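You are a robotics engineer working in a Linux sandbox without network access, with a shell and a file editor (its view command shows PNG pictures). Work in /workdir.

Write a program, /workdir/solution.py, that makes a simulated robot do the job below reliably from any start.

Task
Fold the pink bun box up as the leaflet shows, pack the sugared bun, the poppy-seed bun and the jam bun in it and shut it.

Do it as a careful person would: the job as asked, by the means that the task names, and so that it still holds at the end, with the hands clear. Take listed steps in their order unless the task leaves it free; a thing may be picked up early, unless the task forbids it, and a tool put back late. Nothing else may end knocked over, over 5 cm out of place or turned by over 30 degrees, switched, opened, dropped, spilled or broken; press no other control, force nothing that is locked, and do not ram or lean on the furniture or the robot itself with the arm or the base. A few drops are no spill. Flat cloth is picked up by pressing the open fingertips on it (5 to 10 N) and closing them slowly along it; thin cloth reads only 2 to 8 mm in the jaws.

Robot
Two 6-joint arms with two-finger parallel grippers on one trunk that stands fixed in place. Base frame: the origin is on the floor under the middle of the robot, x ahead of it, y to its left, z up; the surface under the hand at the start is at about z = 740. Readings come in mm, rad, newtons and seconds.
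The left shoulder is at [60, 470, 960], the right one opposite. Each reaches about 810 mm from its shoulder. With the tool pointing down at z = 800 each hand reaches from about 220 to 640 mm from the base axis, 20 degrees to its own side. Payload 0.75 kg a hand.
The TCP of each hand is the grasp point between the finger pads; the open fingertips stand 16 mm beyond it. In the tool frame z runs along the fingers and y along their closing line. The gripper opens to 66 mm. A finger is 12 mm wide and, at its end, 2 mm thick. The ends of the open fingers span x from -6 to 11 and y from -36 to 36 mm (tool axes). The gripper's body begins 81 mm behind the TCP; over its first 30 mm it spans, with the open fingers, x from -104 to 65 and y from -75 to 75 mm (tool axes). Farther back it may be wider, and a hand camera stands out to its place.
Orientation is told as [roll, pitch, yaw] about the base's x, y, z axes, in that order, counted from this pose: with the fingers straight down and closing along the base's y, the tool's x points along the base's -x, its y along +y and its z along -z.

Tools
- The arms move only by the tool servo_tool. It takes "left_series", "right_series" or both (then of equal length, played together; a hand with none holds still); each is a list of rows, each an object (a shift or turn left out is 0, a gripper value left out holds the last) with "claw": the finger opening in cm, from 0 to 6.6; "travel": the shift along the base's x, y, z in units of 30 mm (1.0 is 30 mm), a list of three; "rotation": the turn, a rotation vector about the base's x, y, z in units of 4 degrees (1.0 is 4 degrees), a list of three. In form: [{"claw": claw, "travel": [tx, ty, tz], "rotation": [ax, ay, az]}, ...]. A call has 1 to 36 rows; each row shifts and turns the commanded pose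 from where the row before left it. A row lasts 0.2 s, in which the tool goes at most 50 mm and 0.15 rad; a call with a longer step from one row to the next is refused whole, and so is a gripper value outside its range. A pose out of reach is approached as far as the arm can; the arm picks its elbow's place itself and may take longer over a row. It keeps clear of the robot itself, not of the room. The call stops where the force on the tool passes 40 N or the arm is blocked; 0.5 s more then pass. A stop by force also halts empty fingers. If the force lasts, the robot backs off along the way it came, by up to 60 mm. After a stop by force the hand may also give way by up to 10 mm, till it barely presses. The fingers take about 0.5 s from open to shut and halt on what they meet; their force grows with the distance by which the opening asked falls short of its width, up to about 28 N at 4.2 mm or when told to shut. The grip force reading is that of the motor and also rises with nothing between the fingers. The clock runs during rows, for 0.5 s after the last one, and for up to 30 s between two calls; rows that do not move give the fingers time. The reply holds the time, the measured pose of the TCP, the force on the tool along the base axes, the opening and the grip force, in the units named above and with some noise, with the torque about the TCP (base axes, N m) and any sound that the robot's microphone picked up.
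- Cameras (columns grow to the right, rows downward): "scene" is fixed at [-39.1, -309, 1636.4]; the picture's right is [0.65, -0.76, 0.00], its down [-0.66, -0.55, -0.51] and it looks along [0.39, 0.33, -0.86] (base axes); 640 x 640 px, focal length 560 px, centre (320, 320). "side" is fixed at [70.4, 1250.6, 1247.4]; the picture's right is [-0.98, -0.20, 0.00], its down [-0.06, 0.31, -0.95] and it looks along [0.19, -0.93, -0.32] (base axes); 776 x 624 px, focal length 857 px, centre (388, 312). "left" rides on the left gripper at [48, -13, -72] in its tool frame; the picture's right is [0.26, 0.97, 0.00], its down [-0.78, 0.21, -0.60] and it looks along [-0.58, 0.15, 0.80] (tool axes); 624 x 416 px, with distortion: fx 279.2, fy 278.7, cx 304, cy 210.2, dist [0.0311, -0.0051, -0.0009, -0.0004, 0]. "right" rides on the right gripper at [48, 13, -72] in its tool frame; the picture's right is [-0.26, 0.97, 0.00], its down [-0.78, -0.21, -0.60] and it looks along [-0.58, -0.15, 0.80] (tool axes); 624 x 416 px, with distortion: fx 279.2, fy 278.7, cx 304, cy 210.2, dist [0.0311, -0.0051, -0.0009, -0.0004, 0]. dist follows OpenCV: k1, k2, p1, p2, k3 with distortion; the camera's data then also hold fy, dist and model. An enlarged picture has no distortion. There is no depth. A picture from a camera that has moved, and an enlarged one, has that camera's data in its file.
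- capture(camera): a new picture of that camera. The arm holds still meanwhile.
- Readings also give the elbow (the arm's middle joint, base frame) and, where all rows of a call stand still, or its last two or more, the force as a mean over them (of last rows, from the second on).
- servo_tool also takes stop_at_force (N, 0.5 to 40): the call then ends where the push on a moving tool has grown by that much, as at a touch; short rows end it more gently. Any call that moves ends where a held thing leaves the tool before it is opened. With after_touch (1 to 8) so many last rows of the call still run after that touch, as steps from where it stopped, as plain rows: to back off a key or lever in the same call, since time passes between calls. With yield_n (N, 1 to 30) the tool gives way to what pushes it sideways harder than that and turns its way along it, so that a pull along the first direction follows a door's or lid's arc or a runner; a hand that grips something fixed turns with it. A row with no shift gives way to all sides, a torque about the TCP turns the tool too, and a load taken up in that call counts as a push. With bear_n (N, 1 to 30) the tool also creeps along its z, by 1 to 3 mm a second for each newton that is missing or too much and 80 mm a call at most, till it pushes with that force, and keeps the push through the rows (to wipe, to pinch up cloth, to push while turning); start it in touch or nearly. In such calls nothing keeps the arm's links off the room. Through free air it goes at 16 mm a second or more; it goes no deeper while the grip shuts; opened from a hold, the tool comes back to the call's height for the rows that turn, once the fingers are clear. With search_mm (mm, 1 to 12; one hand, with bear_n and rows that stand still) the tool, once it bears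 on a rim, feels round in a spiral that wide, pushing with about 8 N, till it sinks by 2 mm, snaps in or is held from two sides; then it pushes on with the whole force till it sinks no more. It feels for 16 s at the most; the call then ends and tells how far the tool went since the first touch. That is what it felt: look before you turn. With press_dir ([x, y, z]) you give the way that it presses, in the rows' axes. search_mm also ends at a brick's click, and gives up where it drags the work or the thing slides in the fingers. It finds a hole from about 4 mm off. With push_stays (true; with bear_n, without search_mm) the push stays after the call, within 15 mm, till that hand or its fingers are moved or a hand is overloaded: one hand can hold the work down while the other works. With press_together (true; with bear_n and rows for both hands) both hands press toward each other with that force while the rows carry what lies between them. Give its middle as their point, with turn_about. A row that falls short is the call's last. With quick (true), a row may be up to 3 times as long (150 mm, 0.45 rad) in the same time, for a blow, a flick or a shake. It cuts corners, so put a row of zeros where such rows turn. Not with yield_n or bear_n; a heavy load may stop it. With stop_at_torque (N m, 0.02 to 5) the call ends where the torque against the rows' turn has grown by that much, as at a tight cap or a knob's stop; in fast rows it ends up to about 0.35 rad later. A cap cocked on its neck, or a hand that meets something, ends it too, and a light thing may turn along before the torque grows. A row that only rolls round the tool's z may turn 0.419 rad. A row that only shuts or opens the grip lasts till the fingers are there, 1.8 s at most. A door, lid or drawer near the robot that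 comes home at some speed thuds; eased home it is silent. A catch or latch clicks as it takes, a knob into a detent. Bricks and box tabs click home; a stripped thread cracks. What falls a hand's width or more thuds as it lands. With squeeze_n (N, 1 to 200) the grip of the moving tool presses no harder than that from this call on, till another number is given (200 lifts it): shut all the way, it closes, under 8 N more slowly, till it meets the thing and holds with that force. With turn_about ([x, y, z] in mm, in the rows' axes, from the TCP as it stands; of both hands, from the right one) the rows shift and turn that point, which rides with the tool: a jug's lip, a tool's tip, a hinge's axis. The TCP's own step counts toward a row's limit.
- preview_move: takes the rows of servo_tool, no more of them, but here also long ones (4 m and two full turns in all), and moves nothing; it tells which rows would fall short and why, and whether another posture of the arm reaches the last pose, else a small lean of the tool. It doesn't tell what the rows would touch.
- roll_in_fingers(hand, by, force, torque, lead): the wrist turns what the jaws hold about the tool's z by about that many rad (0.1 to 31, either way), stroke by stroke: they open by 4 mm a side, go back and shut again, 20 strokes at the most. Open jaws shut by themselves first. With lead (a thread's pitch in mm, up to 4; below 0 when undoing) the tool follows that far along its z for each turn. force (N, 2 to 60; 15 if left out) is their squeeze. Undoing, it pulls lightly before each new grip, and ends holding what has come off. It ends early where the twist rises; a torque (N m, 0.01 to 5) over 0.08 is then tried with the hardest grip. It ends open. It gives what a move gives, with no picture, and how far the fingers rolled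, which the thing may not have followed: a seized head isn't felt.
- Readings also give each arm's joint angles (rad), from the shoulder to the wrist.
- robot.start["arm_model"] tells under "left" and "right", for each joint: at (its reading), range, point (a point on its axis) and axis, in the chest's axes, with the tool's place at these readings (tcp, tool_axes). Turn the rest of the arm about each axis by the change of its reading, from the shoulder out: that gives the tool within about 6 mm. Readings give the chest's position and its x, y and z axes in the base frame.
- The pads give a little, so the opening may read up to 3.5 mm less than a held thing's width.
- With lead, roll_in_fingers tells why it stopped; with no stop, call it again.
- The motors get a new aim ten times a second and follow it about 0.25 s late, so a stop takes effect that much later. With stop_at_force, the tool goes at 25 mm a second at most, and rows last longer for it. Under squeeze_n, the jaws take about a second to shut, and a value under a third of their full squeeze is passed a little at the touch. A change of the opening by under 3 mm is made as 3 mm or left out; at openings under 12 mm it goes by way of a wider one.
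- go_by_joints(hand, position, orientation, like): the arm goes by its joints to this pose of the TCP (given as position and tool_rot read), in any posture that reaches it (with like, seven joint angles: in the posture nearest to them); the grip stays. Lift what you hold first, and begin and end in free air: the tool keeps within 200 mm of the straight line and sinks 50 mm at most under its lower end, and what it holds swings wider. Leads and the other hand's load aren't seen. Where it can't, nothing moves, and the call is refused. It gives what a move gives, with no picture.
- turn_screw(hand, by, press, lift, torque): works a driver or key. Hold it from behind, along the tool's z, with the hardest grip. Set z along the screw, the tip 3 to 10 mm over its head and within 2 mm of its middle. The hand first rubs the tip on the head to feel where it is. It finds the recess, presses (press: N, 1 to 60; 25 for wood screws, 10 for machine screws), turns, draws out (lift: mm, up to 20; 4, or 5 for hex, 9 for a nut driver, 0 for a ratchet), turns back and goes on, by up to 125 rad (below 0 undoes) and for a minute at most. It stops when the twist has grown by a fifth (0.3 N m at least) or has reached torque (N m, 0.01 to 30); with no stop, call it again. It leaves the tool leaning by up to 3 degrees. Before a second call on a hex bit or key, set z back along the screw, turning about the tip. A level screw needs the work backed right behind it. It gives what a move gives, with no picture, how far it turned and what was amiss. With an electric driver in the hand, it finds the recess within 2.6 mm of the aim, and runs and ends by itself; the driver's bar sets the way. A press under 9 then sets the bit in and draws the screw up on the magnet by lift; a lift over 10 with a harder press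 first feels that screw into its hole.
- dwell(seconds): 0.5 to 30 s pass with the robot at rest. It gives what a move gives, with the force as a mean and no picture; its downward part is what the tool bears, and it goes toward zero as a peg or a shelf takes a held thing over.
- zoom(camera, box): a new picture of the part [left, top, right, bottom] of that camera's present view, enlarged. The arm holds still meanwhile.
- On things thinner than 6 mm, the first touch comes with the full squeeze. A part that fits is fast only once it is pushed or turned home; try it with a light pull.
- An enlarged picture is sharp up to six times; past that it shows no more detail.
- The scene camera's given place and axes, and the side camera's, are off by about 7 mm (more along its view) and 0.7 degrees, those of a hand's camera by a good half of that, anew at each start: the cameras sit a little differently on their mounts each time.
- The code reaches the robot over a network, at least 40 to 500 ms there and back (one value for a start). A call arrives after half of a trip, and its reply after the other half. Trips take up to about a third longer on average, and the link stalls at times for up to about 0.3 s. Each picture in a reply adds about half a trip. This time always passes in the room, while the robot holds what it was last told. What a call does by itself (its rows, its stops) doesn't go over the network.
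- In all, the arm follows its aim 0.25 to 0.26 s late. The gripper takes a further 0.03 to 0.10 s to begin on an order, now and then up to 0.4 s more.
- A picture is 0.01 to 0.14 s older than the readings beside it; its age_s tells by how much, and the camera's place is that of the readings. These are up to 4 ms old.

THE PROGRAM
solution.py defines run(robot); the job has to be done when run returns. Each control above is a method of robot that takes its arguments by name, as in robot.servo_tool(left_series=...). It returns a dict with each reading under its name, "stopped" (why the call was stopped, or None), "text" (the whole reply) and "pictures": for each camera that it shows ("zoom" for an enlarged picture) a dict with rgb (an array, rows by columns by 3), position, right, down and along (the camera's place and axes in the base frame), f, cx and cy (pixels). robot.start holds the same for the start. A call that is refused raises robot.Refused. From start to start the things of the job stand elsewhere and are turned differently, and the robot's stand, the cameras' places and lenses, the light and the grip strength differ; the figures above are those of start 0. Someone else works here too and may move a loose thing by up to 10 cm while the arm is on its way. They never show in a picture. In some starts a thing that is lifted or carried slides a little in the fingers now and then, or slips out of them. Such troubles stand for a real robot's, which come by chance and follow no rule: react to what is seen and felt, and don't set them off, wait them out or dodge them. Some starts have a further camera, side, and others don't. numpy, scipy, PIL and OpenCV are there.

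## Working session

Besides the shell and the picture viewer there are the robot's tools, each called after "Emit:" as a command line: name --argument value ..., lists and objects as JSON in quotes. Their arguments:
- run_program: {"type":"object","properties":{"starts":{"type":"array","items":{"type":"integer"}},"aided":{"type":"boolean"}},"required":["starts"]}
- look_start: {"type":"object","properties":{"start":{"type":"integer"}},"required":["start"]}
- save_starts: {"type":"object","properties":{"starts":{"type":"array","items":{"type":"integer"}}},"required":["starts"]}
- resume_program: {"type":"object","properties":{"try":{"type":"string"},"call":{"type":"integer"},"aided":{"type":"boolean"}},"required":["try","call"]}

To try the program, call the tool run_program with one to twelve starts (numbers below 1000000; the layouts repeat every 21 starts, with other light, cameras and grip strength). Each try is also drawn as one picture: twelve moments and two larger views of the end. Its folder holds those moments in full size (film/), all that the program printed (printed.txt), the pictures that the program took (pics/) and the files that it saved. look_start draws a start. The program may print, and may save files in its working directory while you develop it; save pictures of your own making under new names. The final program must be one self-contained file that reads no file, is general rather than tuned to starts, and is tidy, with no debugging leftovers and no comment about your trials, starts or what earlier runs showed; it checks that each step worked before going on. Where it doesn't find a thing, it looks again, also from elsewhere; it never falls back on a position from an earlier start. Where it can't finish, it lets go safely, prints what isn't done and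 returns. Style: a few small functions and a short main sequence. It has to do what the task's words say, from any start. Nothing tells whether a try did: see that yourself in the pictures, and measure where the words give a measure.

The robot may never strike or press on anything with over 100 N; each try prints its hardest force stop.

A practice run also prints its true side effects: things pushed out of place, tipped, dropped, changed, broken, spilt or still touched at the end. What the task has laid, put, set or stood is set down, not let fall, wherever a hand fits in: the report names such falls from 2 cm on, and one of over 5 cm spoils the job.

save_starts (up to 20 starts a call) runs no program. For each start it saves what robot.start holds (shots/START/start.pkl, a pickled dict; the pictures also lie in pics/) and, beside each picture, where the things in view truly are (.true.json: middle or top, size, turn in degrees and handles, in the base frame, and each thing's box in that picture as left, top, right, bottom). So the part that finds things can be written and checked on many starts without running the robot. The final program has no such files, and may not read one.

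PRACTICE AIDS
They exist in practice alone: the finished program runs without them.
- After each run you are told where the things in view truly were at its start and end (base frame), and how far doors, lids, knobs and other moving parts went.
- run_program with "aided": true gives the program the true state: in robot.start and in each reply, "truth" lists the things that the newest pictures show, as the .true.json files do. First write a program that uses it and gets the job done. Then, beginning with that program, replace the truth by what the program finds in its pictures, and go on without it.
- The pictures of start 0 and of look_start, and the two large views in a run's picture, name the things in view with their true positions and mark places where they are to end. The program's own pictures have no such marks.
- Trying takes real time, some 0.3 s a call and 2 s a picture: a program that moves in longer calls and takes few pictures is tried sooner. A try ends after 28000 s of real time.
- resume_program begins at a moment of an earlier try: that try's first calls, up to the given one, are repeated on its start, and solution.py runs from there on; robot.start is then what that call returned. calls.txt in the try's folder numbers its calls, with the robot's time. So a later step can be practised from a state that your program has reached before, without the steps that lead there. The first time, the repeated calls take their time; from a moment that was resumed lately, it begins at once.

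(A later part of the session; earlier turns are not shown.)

Emit:
run_program --starts '[345,346,347,348,349,350,351,352,353]'

```text
start 345: the program ran to its end; ended at 1890 s after 1018 calls; force stops 0; side effects: none; picture: runs/123_start345/film.png
truly, at the start (base frame, mm): pink bun box middle [327.0, 121.0, 741.0], turned -122.0 degrees; sugared bun middle [575.0, -245.0, 762.0], turned -92.0 degrees; pink bun box inside top [331.0, 119.0, 742.0], turned -122.0 degrees; poppy-seed bun middle [490.0, -243.0, 762.0], turned -22.0 degrees; jam bun middle [405.0, -240.0, 762.0], turned 48.0 degrees; bun platter middle [490.0, -243.0, 745.0], turned 88.0 degrees; pink bun box right lid wing middle [406.0, -71.0, 741.0], turned to 0.0 degrees (shut 90.0, open 0.0); pink bun box right outer wall middle [254.0, 5.0, 741.0], turned to -0.0 degrees (shut 90.0, open 0.0); pink bun box right front ear middle [190.0, 58.0, 741.0], turned to -0.0 degrees (shut 90.0, open 0.0); pink bun box right wall top middle [237.0, -23.0, 741.0], turned to 0.0 degrees (shut 90.0, open 0.0); pink bun box front wall middle [256.0, 166.0, 741.0], turned to 0.0 degrees (shut 90.0, open 0.0); pink bun box right back ear middle [330.0, -30.0, 741.0], turned to 0.0 degrees (shut 90.0, open 0.0); pink bun box back wall middle [399.0, 77.0, 741.0], turned to -0.0 degrees (shut 90.0, open 0.0); pink bun box right inner wall middle [219.0, -51.0, 741.0], turned to 0.0 degrees (shut 90.0, open 0.0); pink bun box lid middle [469.0, 32.0, 741.0], turned to -0.0 degrees (shut 90.0, open 0.0); pink bun box left outer wall middle [400.0, 238.0, 741.0], turned to -0.0 degrees (shut 90.0, open 0.0)
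truly, at the end (base frame, mm): pink bun box middle [355.0, 51.0, 741.0], turned -93.0 degrees; sugared bun middle [378.0, 109.0, 754.0], turned -100.0 degrees; pink bun box inside top [359.0, 51.0, 742.0], turned -93.0 degrees; poppy-seed bun middle [368.0, -8.0, 754.0], turned -27.0 degrees; jam bun middle [354.0, 51.0, 754.0], turned 41.0 degrees; checked towel middle [319.0, 521.0, 760.0], its own corners [[289.0, 591.0, 741.0], [413.0, 541.0, 741.0], [438.0, 448.0, 741.0], [216.0, 502.0, 742.0]], 23% lying open
truly, parts that move: pink bun box right lid wing turns from 90 (shut) to 0 (open) degrees: 0 at the start, 0 to 172 on the way, 103.2 at the end; pink bun box right outer wall turns from 90 (shut) to 0 (open) degrees: -0 at the start, -0.1 to 90.4 on the way, 89.6 at the end; pink bun box right front ear turns from 90 (shut) to 0 (open) degrees: -0 at the start, -21.9 to 168.2 on the way, 89.5 at the end; pink bun box right wall top turns from 90 (shut) to 0 (open) degrees: 0 at the start, -0.6 to 90.7 on the way, 89 at the end; pink bun box front wall turns from 90 (shut) to 0 (open) degrees: 0 at the start, 0 to 147.2 on the way, 89.3 at the end; pink bun box right back ear turns from 90 (shut) to 0 (open) degrees: 0 at the start, 0 to 172 on the way, 89.5 at the end; pink bun box back wall turns from 90 (shut) to 0 (open) degrees: -0 at the start, -0.1 to 91.2 on the way, 91.1 at the end; pink bun box right inner wall turns from 90 (shut) to 0 (open) degrees: 0 at the start, -0.6 to 155.8 on the way, 90.3 at the end
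The box is folded, packed and shut.

start 346: the program ran to its end; ended at 1514 s after 842 calls; force stops 0; side effects: none; picture: runs/123_start346/film.png
truly, at the start (base frame, mm): pink bun box middle [320.0, 189.0, 741.0], turned -112.0 degrees; sugared bun middle [425.0, -267.0, 762.0], turned -126.0 degrees; pink bun box inside top [324.0, 188.0, 742.0], turned -112.0 degrees; poppy-seed bun middle [357.0, -216.0, 762.0], turned -57.0 degrees; jam bun middle [289.0, -165.0, 762.0], turned 14.0 degrees; bun platter middle [357.0, -216.0, 745.0], turned 54.0 degrees; pink bun box back wall middle [399.0, 157.0, 741.0], turned to -0.0 degrees (shut 90.0, open 0.0); pink bun box right outer wall middle [269.0, 62.0, 741.0], turned to -0.0 degrees (shut 90.0, open 0.0); pink bun box front wall middle [242.0, 221.0, 741.0], turned to 0.0 degrees (shut 90.0, open 0.0); pink bun box right back ear middle [349.0, 40.0, 741.0], turned to 0.0 degrees (shut 90.0, open 0.0); pink bun box right front ear middle [196.0, 102.0, 741.0], turned to -0.0 degrees (shut 90.0, open 0.0); pink bun box right wall top middle [256.0, 31.0, 741.0], turned to 0.0 degrees (shut 90.0, open 0.0); pink bun box lid middle [476.0, 126.0, 741.0], turned to -0.0 degrees (shut 90.0, open 0.0); pink bun box right inner wall middle [244.0, 1.0, 741.0], turned to 0.0 degrees (shut 90.0, open 0.0); pink bun box right lid wing middle [432.0, 14.0, 741.0], turned to 0.0 degrees (shut 90.0, open 0.0); pink bun box left outer wall middle [372.0, 316.0, 741.0], turned to -0.0 degrees (shut 90.0, open 0.0)
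truly, at the end (base frame, mm): pink bun box middle [347.0, 52.0, 741.0], turned -90.0 degrees; sugared bun middle [366.0, 111.0, 754.0], turned -131.0 degrees; pink bun box inside top [351.0, 52.0, 742.0], turned -90.0 degrees; poppy-seed bun middle [366.0, -6.0, 754.0], turned -61.0 degrees; jam bun middle [347.0, 52.0, 754.0], turned 70.0 degrees; checked towel middle [319.0, 622.0, 760.0], its own corners [[289.0, 691.0, 741.0], [413.0, 641.0, 741.0], [435.0, 547.0, 741.0], [216.0, 602.0, 742.0]], 22% lying open
truly, parts that move: pink bun box back wall turns from 90 (shut) to 0 (open) degrees: -0 at the start, -0.2 to 91.2 on the way, 91.1 at the end; pink bun box right outer wall turns from 90 (shut) to 0 (open) degrees: -0 at the start, -0.2 to 90.4 on the way, 89.6 at the end; pink bun box front wall turns from 90 (shut) to 0 (open) degrees: 0 at the start, 0 to 150.3 on the way, 89.3 at the end; pink bun box right back ear turns from 90 (shut) to 0 (open) degrees: 0 at the start, 0 to 167.5 on the way, 89.5 at the end; pink bun box right front ear turns from 90 (shut) to 0 (open) degrees: -0 at the start, -27.7 to 168.5 on the way, 89.5 at the end; pink bun box right wall top turns from 90 (shut) to 0 (open) degrees: 0 at the start, -0.2 to 90.8 on the way, 89.2 at the end; pink bun box lid turns from 90 (shut) to 0 (open) degrees: -0 at the start, -5 to 91.2 on the way, 91.2 at the end; pink bun box right inner wall turns from 90 (shut) to 0 (open) degrees: 0 at the start, -0.3 to 155.8 on the way, 90.1 at the end
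The box is folded, packed and shut.

start 347: the program ran to its end; ended at 1855 s after 954 calls; force stops 0; side effects: none; picture: runs/123_start347/film.png
truly, at the start (base frame, mm): pink bun box middle [328.0, 246.0, 741.0], turned -99.0 degrees; sugared bun middle [493.0, -21.0, 762.0], turned 63.0 degrees; pink bun box inside top [332.0, 246.0, 742.0], turned -99.0 degrees; poppy-seed bun middle [569.0, -60.0, 762.0], turned 133.0 degrees; jam bun middle [645.0, -99.0, 762.0], turned -157.0 degrees; pink bun box back wall middle [412.0, 234.0, 741.0], turned to -0.0 degrees (shut 90.0, open 0.0); pink bun box left back ear middle [429.0, 359.0, 741.0], turned to 0.0 degrees (shut 90.0, open 0.0); pink bun box lid middle [494.0, 221.0, 741.0], turned to -0.0 degrees (shut 90.0, open 0.0); pink bun box left lid wing middle [513.0, 340.0, 741.0], turned to 0.0 degrees (shut 90.0, open 0.0); kefir jar lid middle [420.0, -588.0, 747.0], turned 90.0 degrees; pink bun box left outer wall middle [348.0, 382.0, 741.0], turned to -0.0 degrees (shut 90.0, open 0.0); kefir maker middle [450.0, -760.0, 767.0], turned -90.0 degrees; pink bun box tuck flap middle [573.0, 209.0, 741.0], turned to -0.0 degrees (shut 90.0, open 0.0); pink bun box left wall top middle [353.0, 415.0, 741.0], turned to 0.0 degrees (shut 90.0, open 0.0); kefir jar lid middle [502.0, -588.0, 747.0], turned 90.0 degrees; kefir jar lid middle [420.0, -510.0, 747.0], turned 90.0 degrees
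truly, at the end (base frame, mm): pink bun box middle [347.0, 68.0, 741.0], turned -95.0 degrees; sugared bun middle [373.0, 125.0, 754.0], turned 50.0 degrees; pink bun box inside top [351.0, 67.0, 742.0], turned -95.0 degrees; poppy-seed bun middle [359.0, 8.0, 754.0], turned 98.0 degrees; jam bun middle [342.0, 68.0, 754.0], turned 177.0 degrees
truly, parts that move: pink bun box back wall turns from 90 (shut) to 0 (open) degrees: -0 at the start, -0.1 to 91.2 on the way, 91.2 at the end; pink bun box left back ear turns from 90 (shut) to 0 (open) degrees: 0 at the start, 0 to 166.2 on the way, 89.5 at the end; pink bun box lid turns from 90 (shut) to 0 (open) degrees: -0 at the start, -4.9 to 91.1 on the way, 91 at the end; pink bun box left lid wing turns from 90 (shut) to 0 (open) degrees: 0 at the start, 0 to 165.5 on the way, 96.6 at the end; pink bun box left outer wall turns from 90 (shut) to 0 (open) degrees: -0 at the start, -1.2 to 90.5 on the way, 89.6 at the end; pink bun box tuck flap turns from 90 (shut) to 0 (open) degrees: -0 at the start, -0 to 114 on the way, 88.6 at the end; pink bun box left wall top turns from 90 (shut) to 0 (open) degrees: 0 at the start, -0.1 to 95.5 on the way, 93.9 at the end; pink bun box right back ear turns from 90 (shut) to 0 (open) degrees: 0 at the start, 0 to 170.5 on the way, 89.5 at the end
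The box is folded, packed and shut.

start 348: the program ran to its end; ended at 1637 s after 842 calls; force stops 0; side effects: none; picture: runs/123_start348/film.png
truly, at the start (base frame, mm): pink bun box middle [281.0, 60.0, 741.0], turned -56.0 degrees; sugared bun middle [431.0, -313.0, 762.0], turned 52.0 degrees; pink bun box inside top [284.0, 62.0, 742.0], turned -56.0 degrees; poppy-seed bun middle [498.0, -365.0, 762.0], turned 122.0 degrees; jam bun middle [565.0, -417.0, 762.0], turned -168.0 degrees; pink bun box right back ear middle [421.0, 1.0, 741.0], turned to 0.0 degrees (shut 90.0, open 0.0); pink bun box right outer wall middle [358.0, -53.0, 741.0], turned to -0.0 degrees (shut 90.0, open 0.0); pink bun box back wall middle [351.0, 108.0, 741.0], turned to -0.0 degrees (shut 90.0, open 0.0); pink bun box right wall top middle [376.0, -81.0, 741.0], turned to 0.0 degrees (shut 90.0, open 0.0); bun platter middle [498.0, -365.0, 745.0], turned -128.0 degrees; pink bun box right front ear middle [283.0, -91.0, 741.0], turned to -0.0 degrees (shut 90.0, open 0.0); pink bun box right inner wall middle [395.0, -108.0, 741.0], turned to 0.0 degrees (shut 90.0, open 0.0); pink bun box right lid wing middle [489.0, 55.0, 741.0], turned to 0.0 degrees (shut 90.0, open 0.0); pink bun box front wall middle [211.0, 13.0, 741.0], turned to 0.0 degrees (shut 90.0, open 0.0); pink bun box lid middle [420.0, 154.0, 741.0], turned to -0.0 degrees (shut 90.0, open 0.0); pink bun box left back ear middle [279.0, 212.0, 741.0], turned to 0.0 degrees (shut 90.0, open 0.0)
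truly, at the end (base frame, mm): pink bun box middle [354.0, 48.0, 741.0], turned -95.0 degrees; sugared bun middle [379.0, 106.0, 754.0], turned 41.0 degrees; pink bun box inside top [358.0, 48.0, 742.0], turned -95.0 degrees; poppy-seed bun middle [367.0, -10.0, 754.0], turned 115.0 degrees; jam bun middle [354.0, 51.0, 754.0], turned -160.0 degrees
truly, parts that move: pink bun box right back ear turns from 90 (shut) to 0 (open) degrees: 0 at the start, 0 to 170.3 on the way, 89.5 at the end; pink bun box right outer wall turns from 90 (shut) to 0 (open) degrees: -0 at the start, -0.2 to 90.5 on the way, 89.6 at the end; pink bun box back wall turns from 90 (shut) to 0 (open) degrees: -0 at the start, -0.2 to 91.2 on the way, 90.9 at the end; pink bun box right wall top turns from 90 (shut) to 0 (open) degrees: 0 at the start, -0.3 to 89.6 on the way, 87.8 at the end; pink bun box right front ear turns from 90 (shut) to 0 (open) degrees: -0 at the start, -24.1 to 170.8 on the way, 89.5 at the end; pink bun box right inner wall turns from 90 (shut) to 0 (open) degrees: 0 at the start, -0.6 to 155.8 on the way, 91.5 at the end; pink bun box right lid wing turns from 90 (shut) to 0 (open) degrees: 0 at the start, 0 to 172 on the way, 103.2 at the end; pink bun box front wall turns from 90 (shut) to 0 (open) degrees: 0 at the start, 0 to 148.6 on the way, 89.4 at the end
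The box is folded, packed and shut.

start 349: the program ran to its end; ended at 1671 s after 874 calls; force stops 0; side effects: none; picture: runs/123_start349/film.png
truly, at the start (base frame, mm): pink bun box middle [340.0, 68.0, 741.0], turned -75.0 degrees; sugared bun middle [525.0, -277.0, 762.0], turned -173.0 degrees; pink bun box inside top [344.0, 69.0, 742.0], turned -75.0 degrees; poppy-seed bun middle [515.0, -193.0, 762.0], turned -103.0 degrees; jam bun middle [504.0, -109.0, 762.0], turned -33.0 degrees; bun platter middle [515.0, -193.0, 745.0], turned 7.0 degrees; pink bun box right inner wall middle [393.0, -128.0, 741.0], turned to 0.0 degrees (shut 90.0, open 0.0); pink bun box back wall middle [422.0, 90.0, 741.0], turned to -0.0 degrees (shut 90.0, open 0.0); pink bun box left outer wall middle [305.0, 200.0, 741.0], turned to -0.0 degrees (shut 90.0, open 0.0); pink bun box front wall middle [259.0, 46.0, 741.0], turned to 0.0 degrees (shut 90.0, open 0.0); pink bun box left back ear middle [387.0, 212.0, 741.0], turned to 0.0 degrees (shut 90.0, open 0.0); pink bun box right wall top middle [385.0, -96.0, 741.0], turned to 0.0 degrees (shut 90.0, open 0.0); pink bun box left front ear middle [227.0, 169.0, 741.0], turned to -0.0 degrees (shut 90.0, open 0.0); pink bun box left wall top middle [296.0, 232.0, 741.0], turned to 0.0 degrees (shut 90.0, open 0.0); kefir jar lid middle [420.0, -532.0, 747.0], turned 90.0 degrees; pink bun box left inner wall middle [287.0, 264.0, 741.0], turned to 0.0 degrees (shut 90.0, open 0.0)
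truly, at the end (base frame, mm): pink bun box middle [357.0, 44.0, 741.0], turned -93.0 degrees; sugared bun middle [379.0, 105.0, 754.0], turned -126.0 degrees; pink bun box inside top [361.0, 44.0, 742.0], turned -93.0 degrees; poppy-seed bun middle [373.0, -16.0, 754.0], turned -108.0 degrees; jam bun middle [357.0, 45.0, 754.0], turned -53.0 degrees
truly, parts that move: pink bun box right inner wall turns from 90 (shut) to 0 (open) degrees: 0 at the start, -0.5 to 155.7 on the way, 89.7 at the end; pink bun box back wall turns from 90 (shut) to 0 (open) degrees: -0 at the start, -0.2 to 91.2 on the way, 91.1 at the end; pink bun box left outer wall turns from 90 (shut) to 0 (open) degrees: -0 at the start, -0.3 to 90.5 on the way, 89.6 at the end; pink bun box front wall turns from 90 (shut) to 0 (open) degrees: 0 at the start, 0 to 149.2 on the way, 89.3 at the end; pink bun box left back ear turns from 90 (shut) to 0 (open) degrees: 0 at the start, 0 to 168 on the way, 89.5 at the end; pink bun box right wall top turns from 90 (shut) to 0 (open) degrees: 0 at the start, -2.4 to 91.5 on the way, 89.7 at the end; pink bun box left front ear turns from 90 (shut) to 0 (open) degrees: -0 at the start, -27.7 to 171.8 on the way, 89.5 at the end; pink bun box left wall top turns from 90 (shut) to 0 (open) degrees: 0 at the start, 0 to 87.3 on the way, 85.8 at the end
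The box is folded, packed and shut.

start 350: the program ran to its end; ended at 1545 s after 859 calls; force stops 1, the hardest at 40 N; side effects: none; picture: runs/123_start350/film.png
truly, at the start (base frame, mm): pink bun box middle [319.0, 96.0, 741.0], turned -82.0 degrees; sugared bun middle [524.0, -184.0, 762.0], turned 21.0 degrees; pink bun box inside top [323.0, 96.0, 742.0], turned -82.0 degrees; poppy-seed bun middle [554.0, -263.0, 762.0], turned 91.0 degrees; jam bun middle [584.0, -342.0, 762.0], turned 161.0 degrees; pink bun box front wall middle [235.0, 84.0, 741.0], turned to 0.0 degrees (shut 90.0, open 0.0); pink bun box right inner wall middle [347.0, -105.0, 741.0], turned to 0.0 degrees (shut 90.0, open 0.0); pink bun box right front ear middle [254.0, -41.0, 741.0], turned to -0.0 degrees (shut 90.0, open 0.0); pink bun box right outer wall middle [338.0, -40.0, 741.0], turned to -0.0 degrees (shut 90.0, open 0.0); pink bun box back wall middle [402.0, 108.0, 741.0], turned to -0.0 degrees (shut 90.0, open 0.0); pink bun box right wall top middle [342.0, -73.0, 741.0], turned to 0.0 degrees (shut 90.0, open 0.0); bun platter middle [554.0, -263.0, 745.0], turned -159.0 degrees; pink bun box right back ear middle [418.0, -18.0, 741.0], turned to 0.0 degrees (shut 90.0, open 0.0); pink bun box left front ear middle [219.0, 210.0, 741.0], turned to -0.0 degrees (shut 90.0, open 0.0); pink bun box left outer wall middle [299.0, 232.0, 741.0], turned to -0.0 degrees (shut 90.0, open 0.0); pink bun box left back ear middle [383.0, 233.0, 741.0], turned to 0.0 degrees (shut 90.0, open 0.0)
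truly, at the end (base frame, mm): pink bun box middle [360.0, 40.0, 741.0], turned -99.0 degrees; sugared bun middle [385.0, 98.0, 754.0], turned 9.0 degrees; pink bun box inside top [364.0, 40.0, 742.0], turned -99.0 degrees; poppy-seed bun middle [371.0, -19.0, 754.0], turned 78.0 degrees; jam bun middle [360.0, 43.0, 754.0], turned 148.0 degrees
truly, parts that move: pink bun box front wall turns from 90 (shut) to 0 (open) degrees: 0 at the start, 0 to 149.7 on the way, 89.2 at the end; pink bun box right inner wall turns from 90 (shut) to 0 (open) degrees: 0 at the start, -0.3 to 155.8 on the way, 91.6 at the end; pink bun box right front ear turns from 90 (shut) to 0 (open) degrees: -0 at the start, -27.7 to 170.7 on the way, 89.5 at the end; pink bun box right outer wall turns from 90 (shut) to 0 (open) degrees: -0 at the start, -0.1 to 90.4 on the way, 89.6 at the end; pink bun box back wall turns from 90 (shut) to 0 (open) degrees: -0 at the start, -0.3 to 91.2 on the way, 91.2 at the end; pink bun box right wall top turns from 90 (shut) to 0 (open) degrees: 0 at the start, -0.1 to 90.1 on the way, 87.7 at the end; pink bun box right back ear turns from 90 (shut) to 0 (open) degrees: 0 at the start, 0 to 167.3 on the way, 89.5 at the end; pink bun box left front ear turns from 90 (shut) to 0 (open) degrees: -0 at the start, -27.7 to 170.3 on the way, 89.5 at the end
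The box is folded, packed and shut.

start 351: the program ran to its end; ended at 1542 s after 841 calls; force stops 0; side effects: none; picture: runs/123_start351/film.png
truly, at the start (base frame, mm): pink bun box middle [352.0, 149.0, 741.0], turned -66.0 degrees; sugared bun middle [440.0, -177.0, 762.0], turned -62.0 degrees; pink bun box inside top [356.0, 150.0, 742.0], turned -66.0 degrees; poppy-seed bun middle [365.0, -217.0, 762.0], turned 8.0 degrees; jam bun middle [289.0, -256.0, 762.0], turned 78.0 degrees; pink bun box front wall middle [275.0, 115.0, 741.0], turned to 0.0 degrees (shut 90.0, open 0.0); pink bun box right outer wall middle [407.0, 23.0, 741.0], turned to -0.0 degrees (shut 90.0, open 0.0); pink bun box right front ear middle [327.0, -1.0, 741.0], turned to -0.0 degrees (shut 90.0, open 0.0); pink bun box back wall middle [430.0, 183.0, 741.0], turned to -0.0 degrees (shut 90.0, open 0.0); pink bun box right wall top middle [420.0, -7.0, 741.0], turned to 0.0 degrees (shut 90.0, open 0.0); pink bun box right back ear middle [479.0, 66.0, 741.0], turned to 0.0 degrees (shut 90.0, open 0.0); pink bun box left front ear middle [226.0, 232.0, 741.0], turned to -0.0 degrees (shut 90.0, open 0.0); pink bun box left outer wall middle [298.0, 274.0, 741.0], turned to -0.0 degrees (shut 90.0, open 0.0); pink bun box right inner wall middle [434.0, -37.0, 741.0], turned to 0.0 degrees (shut 90.0, open 0.0); pink bun box left back ear middle [378.0, 298.0, 741.0], turned to 0.0 degrees (shut 90.0, open 0.0); bun platter middle [365.0, -217.0, 745.0], turned 118.0 degrees
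truly, at the end (base frame, mm): pink bun box middle [344.0, 56.0, 741.0], turned -89.0 degrees; sugared bun middle [359.0, 121.0, 754.0], turned -83.0 degrees; pink bun box inside top [348.0, 56.0, 742.0], turned -89.0 degrees; poppy-seed bun middle [363.0, 0.0, 754.0], turned 2.0 degrees; jam bun middle [348.0, 59.0, 754.0], turned 131.0 degrees
truly, parts that move: pink bun box front wall turns from 90 (shut) to 0 (open) degrees: 0 at the start, 0 to 148.3 on the way, 89.2 at the end; pink bun box right outer wall turns from 90 (shut) to 0 (open) degrees: -0 at the start, -0.2 to 90.4 on the way, 89.6 at the end; pink bun box right front ear turns from 90 (shut) to 0 (open) degrees: -0 at the start, -24.9 to 170.6 on the way, 89.5 at the end; pink bun box back wall turns from 90 (shut) to 0 (open) degrees: -0 at the start, -0.2 to 91.2 on the way, 91.2 at the end; pink bun box right wall top turns from 90 (shut) to 0 (open) degrees: 0 at the start, -0.7 to 100.3 on the way, 90.3 at the end; pink bun box right back ear turns from 90 (shut) to 0 (open) degrees: 0 at the start, 0 to 172 on the way, 89.5 at the end; pink bun box left front ear turns from 90 (shut) to 0 (open) degrees: -0 at the start, -25.1 to 171.1 on the way, 89.5 at the end; pink bun box left outer wall turns from 90 (shut) to 0 (open) degrees: -0 at the start, -0.5 to 90.5 on the way, 89.6 at the end
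The box is folded, packed and shut.

start 352: the program ran to its end; ended at 2245 s after 1005 calls; force stops 1, the hardest at 40 N; side effects: none; picture: runs/123_start352/film.png
truly, at the start (base frame, mm): pink bun box middle [273.0, 157.0, 741.0], turned -74.0 degrees; sugared bun middle [449.0, -291.0, 762.0], turned 157.0 degrees; pink bun box inside top [277.0, 158.0, 742.0], turned -74.0 degrees; poppy-seed bun middle [483.0, -213.0, 762.0], turned -133.0 degrees; jam bun middle [517.0, -135.0, 762.0], turned -63.0 degrees; pink bun box back wall middle [354.0, 180.0, 741.0], turned to -0.0 degrees (shut 90.0, open 0.0); pink bun box lid middle [435.0, 202.0, 741.0], turned to -0.0 degrees (shut 90.0, open 0.0); pink bun box right back ear middle [387.0, 57.0, 741.0], turned to 0.0 degrees (shut 90.0, open 0.0); pink bun box right lid wing middle [468.0, 86.0, 741.0], turned to 0.0 degrees (shut 90.0, open 0.0); pink bun box tuck flap middle [512.0, 224.0, 741.0], turned to -0.0 degrees (shut 90.0, open 0.0); pink bun box left back ear middle [319.0, 301.0, 741.0], turned to 0.0 degrees (shut 90.0, open 0.0); pink bun box left lid wing middle [403.0, 319.0, 741.0], turned to 0.0 degrees (shut 90.0, open 0.0); pink bun box right outer wall middle [310.0, 25.0, 741.0], turned to -0.0 degrees (shut 90.0, open 0.0); pink bun box right wall top middle [319.0, -7.0, 741.0], turned to 0.0 degrees (shut 90.0, open 0.0); pink bun box left outer wall middle [236.0, 289.0, 741.0], turned to -0.0 degrees (shut 90.0, open 0.0); bun platter middle [483.0, -213.0, 745.0], turned -23.0 degrees
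truly, at the end (base frame, mm): pink bun box middle [350.0, 53.0, 741.0], turned -92.0 degrees; sugared bun middle [371.0, 112.0, 754.0], turned 152.0 degrees; pink bun box inside top [354.0, 52.0, 742.0], turned -92.0 degrees; poppy-seed bun middle [369.0, -7.0, 754.0], turned -133.0 degrees; jam bun middle [356.0, 52.0, 754.0], turned -71.0 degrees; checked towel middle [319.0, 572.0, 760.0], its own corners [[288.0, 641.0, 741.0], [412.0, 592.0, 741.0], [434.0, 497.0, 741.0], [216.0, 552.0, 742.0]], 22% lying open
truly, parts that move: pink bun box back wall turns from 90 (shut) to 0 (open) degrees: -0 at the start, -0.1 to 91.2 on the way, 91 at the end; pink bun box lid turns from 90 (shut) to 0 (open) degrees: -0 at the start, -5.4 to 91.3 on the way, 91.2 at the end; pink bun box right back ear turns from 90 (shut) to 0 (open) degrees: 0 at the start, 0 to 167.6 on the way, 89.5 at the end; pink bun box right lid wing turns from 90 (shut) to 0 (open) degrees: 0 at the start, 0 to 172 on the way, 103.2 at the end; pink bun box tuck flap turns from 90 (shut) to 0 (open) degrees: -0 at the start, -0 to 113.8 on the way, 88.3 at the end; pink bun box left back ear turns from 90 (shut) to 0 (open) degrees: 0 at the start, 0 to 166.9 on the way, 89.5 at the end; pink bun box left lid wing turns from 90 (shut) to 0 (open) degrees: 0 at the start, 0 to 166.9 on the way, 97.8 at the end; pink bun box right outer wall turns from 90 (shut) to 0 (open) degrees: -0 at the start, -0.1 to 90.4 on the way, 89.6 at the end
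The box is folded, packed and shut.

start 353: the program ran to its end; ended at 1640 s after 907 calls; force stops 0; side effects: none; picture: runs/123_start353/film.png
truly, at the start (base frame, mm): pink bun box middle [292.0, 184.0, 741.0], turned -72.0 degrees; sugared bun middle [419.0, -98.0, 762.0], turned 16.0 degrees; pink bun box inside top [296.0, 185.0, 742.0], turned -72.0 degrees; poppy-seed bun middle [442.0, -180.0, 762.0], turned 86.0 degrees; jam bun middle [465.0, -262.0, 762.0], turned 156.0 degrees; bun platter middle [442.0, -180.0, 745.0], turned -164.0 degrees; pink bun box right inner wall middle [356.0, -9.0, 741.0], turned to 0.0 degrees (shut 90.0, open 0.0); pink bun box right wall top middle [345.0, 22.0, 741.0], turned to 0.0 degrees (shut 90.0, open 0.0); pink bun box back wall middle [372.0, 210.0, 741.0], turned to -0.0 degrees (shut 90.0, open 0.0); pink bun box right outer wall middle [335.0, 54.0, 741.0], turned to -0.0 degrees (shut 90.0, open 0.0); pink bun box front wall middle [212.0, 157.0, 741.0], turned to 0.0 degrees (shut 90.0, open 0.0); pink bun box right back ear middle [410.0, 89.0, 741.0], turned to 0.0 degrees (shut 90.0, open 0.0); bun box leaflet middle [691.0, -122.0, 883.0], turned -92.0 degrees; pink bun box right front ear middle [253.0, 37.0, 741.0], turned to -0.0 degrees (shut 90.0, open 0.0); pink bun box lid middle [451.0, 237.0, 741.0], turned to -0.0 degrees (shut 90.0, open 0.0); pink bun box left outer wall middle [249.0, 314.0, 741.0], turned to -0.0 degrees (shut 90.0, open 0.0)
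truly, at the end (base frame, mm): pink bun box middle [339.0, 67.0, 741.0], turned -88.0 degrees; sugared bun middle [363.0, 126.0, 754.0], turned 26.0 degrees; pink bun box inside top [343.0, 67.0, 742.0], turned -88.0 degrees; poppy-seed bun middle [362.0, 11.0, 754.0], turned 61.0 degrees; jam bun middle [342.0, 69.0, 754.0], turned 153.0 degrees; checked towel middle [319.0, 622.0, 760.0], its own corners [[289.0, 691.0, 741.0], [413.0, 641.0, 741.0], [435.0, 547.0, 741.0], [216.0, 602.0, 742.0]], 22% lying open
truly, parts that move: pink bun box right inner wall turns from 90 (shut) to 0 (open) degrees: 0 at the start, -0.6 to 155.8 on the way, 90.5 at the end; pink bun box right wall top turns from 90 (shut) to 0 (open) degrees: 0 at the start, -0.2 to 91.2 on the way, 88.8 at the end; pink bun box back wall turns from 90 (shut) to 0 (open) degrees: -0 at the start, -0.1 to 91.2 on the way, 91.2 at the end; pink bun box right outer wall turns from 90 (shut) to 0 (open) degrees: -0 at the start, -0.2 to 90.5 on the way, 89.6 at the end; pink bun box front wall turns from 90 (shut) to 0 (open) degrees: 0 at the start, 0 to 151.7 on the way, 89.2 at the end; pink bun box right back ear turns from 90 (shut) to 0 (open) degrees: 0 at the start, 0 to 170.3 on the way, 89.5 at the end; pink bun box right front ear turns from 90 (shut) to 0 (open) degrees: -0 at the start, -39.2 to 171.3 on the way, 89.5 at the end; pink bun box lid turns from 90 (shut) to 0 (open) degrees: -0 at the start, -4 to 91.1 on the way, 91.1 at the end
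The box is folded, packed and shut.
```

```bash
cd /workdir && python3 ends.py 123; cat ends.py; for d in runs/122_start340 runs/123_start350 runs/123_start352; do echo == $d; ls $d; cat $d/printed.txt; grep -n -i -E "stop|force" $d/calls.txt | grep -v stop_at_force | head -5; head -3 $d/calls.txt | cut -c1-300; done
```

```text
import glob,sys,numpy as np,cv2
from PIL import Image,ImageDraw
ds=sorted(glob.glob(f'runs/{sys.argv[1]}_*'))
W=Image.new('RGB',(1200,300*((len(ds)+3)//4)))
for k,d in enumerate(ds):
    f=sorted(glob.glob(d+'/film/*.png'))[-1]
    im=Image.open(f).convert('RGB'); a=np.asarray(im).astype(float)
    g=a.mean(2)+15; pink=(a[...,0]-a[...,1])/g; yel=(a[...,1]-a[...,2])/g
    m=cv2.morphologyEx(((pink>0.15)&(yel<0.3*pink)).astype(np.uint8),cv2.MORPH_CLOSE,np.ones((9,9)))
    n,l,s,c=cv2.connectedComponentsWithStats(m); i=1+s[1:,4].argmax(); x,y=c[i]; h=int(max(s[i,2],s[i,3])*0.75)
    t=im.crop((int(x-h),int(y-h),int(x+h),int(y+h))).resize((300,300),Image.LANCZOS); ImageDraw.Draw(t).text((4,4),d[-3:],fill=(255,255,0))
    W.paste(t,(k%4*300,k//4*300))
W.save('pics/a.png')
== runs/122_start340
calls.txt
film
film.png
pics
printed.txt
solution.py
The box is folded, packed and shut.
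1 1.2 s servo_tool
2 2.9 s go_by_joints
3 4.1 s servo_tool
== runs/123_start350
calls.txt
film
film.png
pics
printed.txt
solution.py
The box is folded, packed and shut.
1 1.2 s servo_tool
2 2.8 s go_by_joints
3 3.9 s servo_tool
== runs/123_start352
calls.txt
film
film.png
pics
printed.txt
solution.py
The box is folded, packed and shut.
1 1.4 s servo_tool
2 3.1 s go_by_joints
3 4.6 s servo_tool
```

View /workdir/pics/a.png

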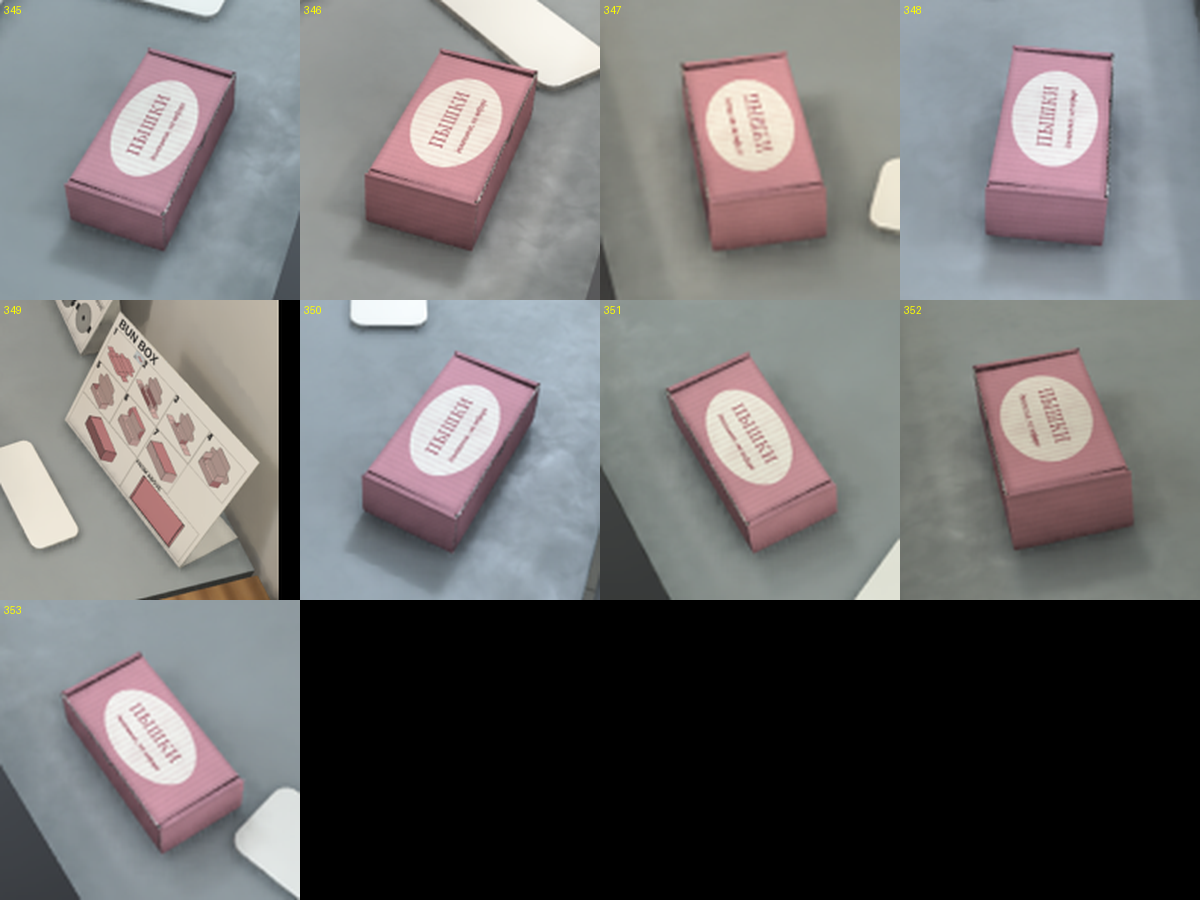

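View /workdir/runs/123_start349/film.png

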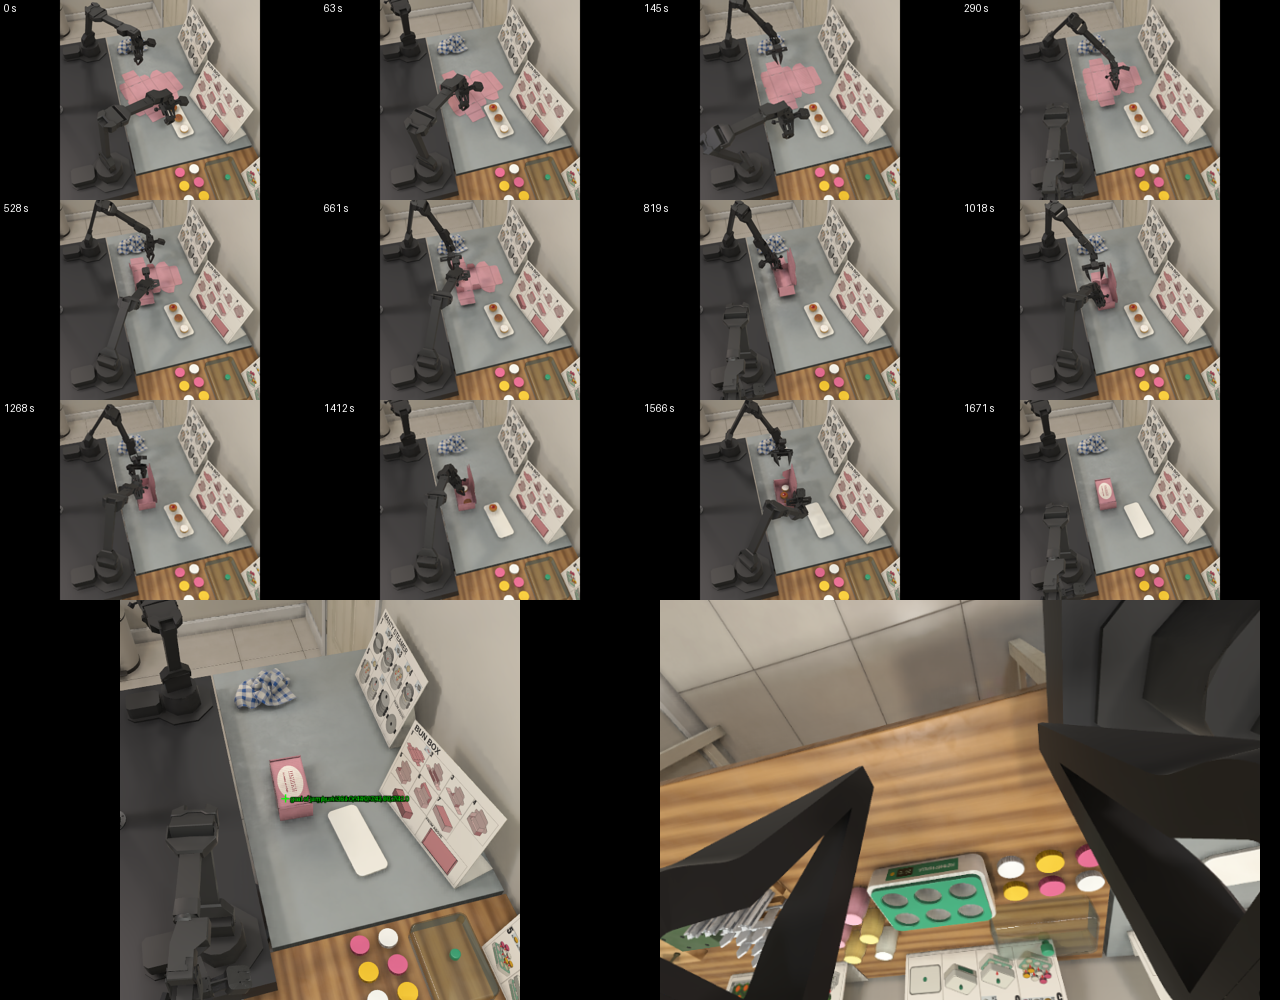

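```bash
cd /workdir && cmp solution.py final_122.py && cmp solution.py runs/123_start353/solution.py && echo same; grep -n -i -E "truth|open\(|pickle|\.save|imwrite|start [0-9]+|trial|earlier run" solution.py | head; tail -60 solution.py
```

```text
same
            fold_wings(rig)
        if not any(lead_tuck_in(rig) for _ in range(3)):
            raise Trouble('the tuck does not go in')
        take_lid_over(rig)
    elif rig.stays('lid'):
        return
    else:
        rig.approach('left', lid_press(rig.box, rig.box.angles['lid'], 40), 20)
    press_lid(rig)


def steps():
    """Each step: what it does, how, and the creases that it works on."""
    yield 'find the blank and the buns', survey, None
    yield 'lift the edges of the flaps', lift_edges, FIRST_EDGES
    yield 'fold the front wall up', fold_front, ['front']
    for side in SIDES:
        yield f'fold the {side} back ear in', partial(fold_back_ear, side=side), [f'{side} back ear']
    for side, also in (('right', ['back']), ('left', [])):
        wall = [f'{side} outer', f'{side} inner']
        yield f'fold the {side} front ear in', partial(fold_front_ear, side=side), [f'{side} front ear']
        yield f'crease the {side} side', partial(crease_side, side=side), wall
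        yield f'lock the {side} wall', partial(close_side, side=side), [*also, *wall, f'{side} top']
    for kind in BUN_PLACES:
        yield f'pack the {kind} bun', partial(pack_bun, kind=kind), []
    yield 'shut the lid', shut_lid, ['lid', 'tuck', 'left wing', 'right wing']


def withdraw(rig):
    """Get both hands clear, whatever they were doing."""
    for name in (*SIDES, *SIDES):
        try:
            rig.park(name)
        except (Trouble, rig.robot.Refused):
            continue


def attempt(rig, step, creases):
    """Do a step; after trouble, withdraw, look at the box afresh and try again. Tells whether it worked."""
    rig.troubles = []
    for _ in range(5):
        try:
            if rig.troubles and creases is not None:
                rig.review(creases)
            step(rig)
            rig.park(*SIDES)
            return True
        except (Trouble, rig.robot.Refused) as trouble:
            rig.troubles.append(trouble)
            withdraw(rig)
    return False


def run(robot):
    rig, job = Rig(robot), list(steps())
    for index, (_, step, creases) in enumerate(job):
        if not attempt(rig, step, creases):
            print(f'Stopped: {rig.troubles[-1]}. Not done: ' + ', '.join(text for text, *_ in job[index:]) + '.')
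            return
    print('The box is folded, packed and shut.')
```

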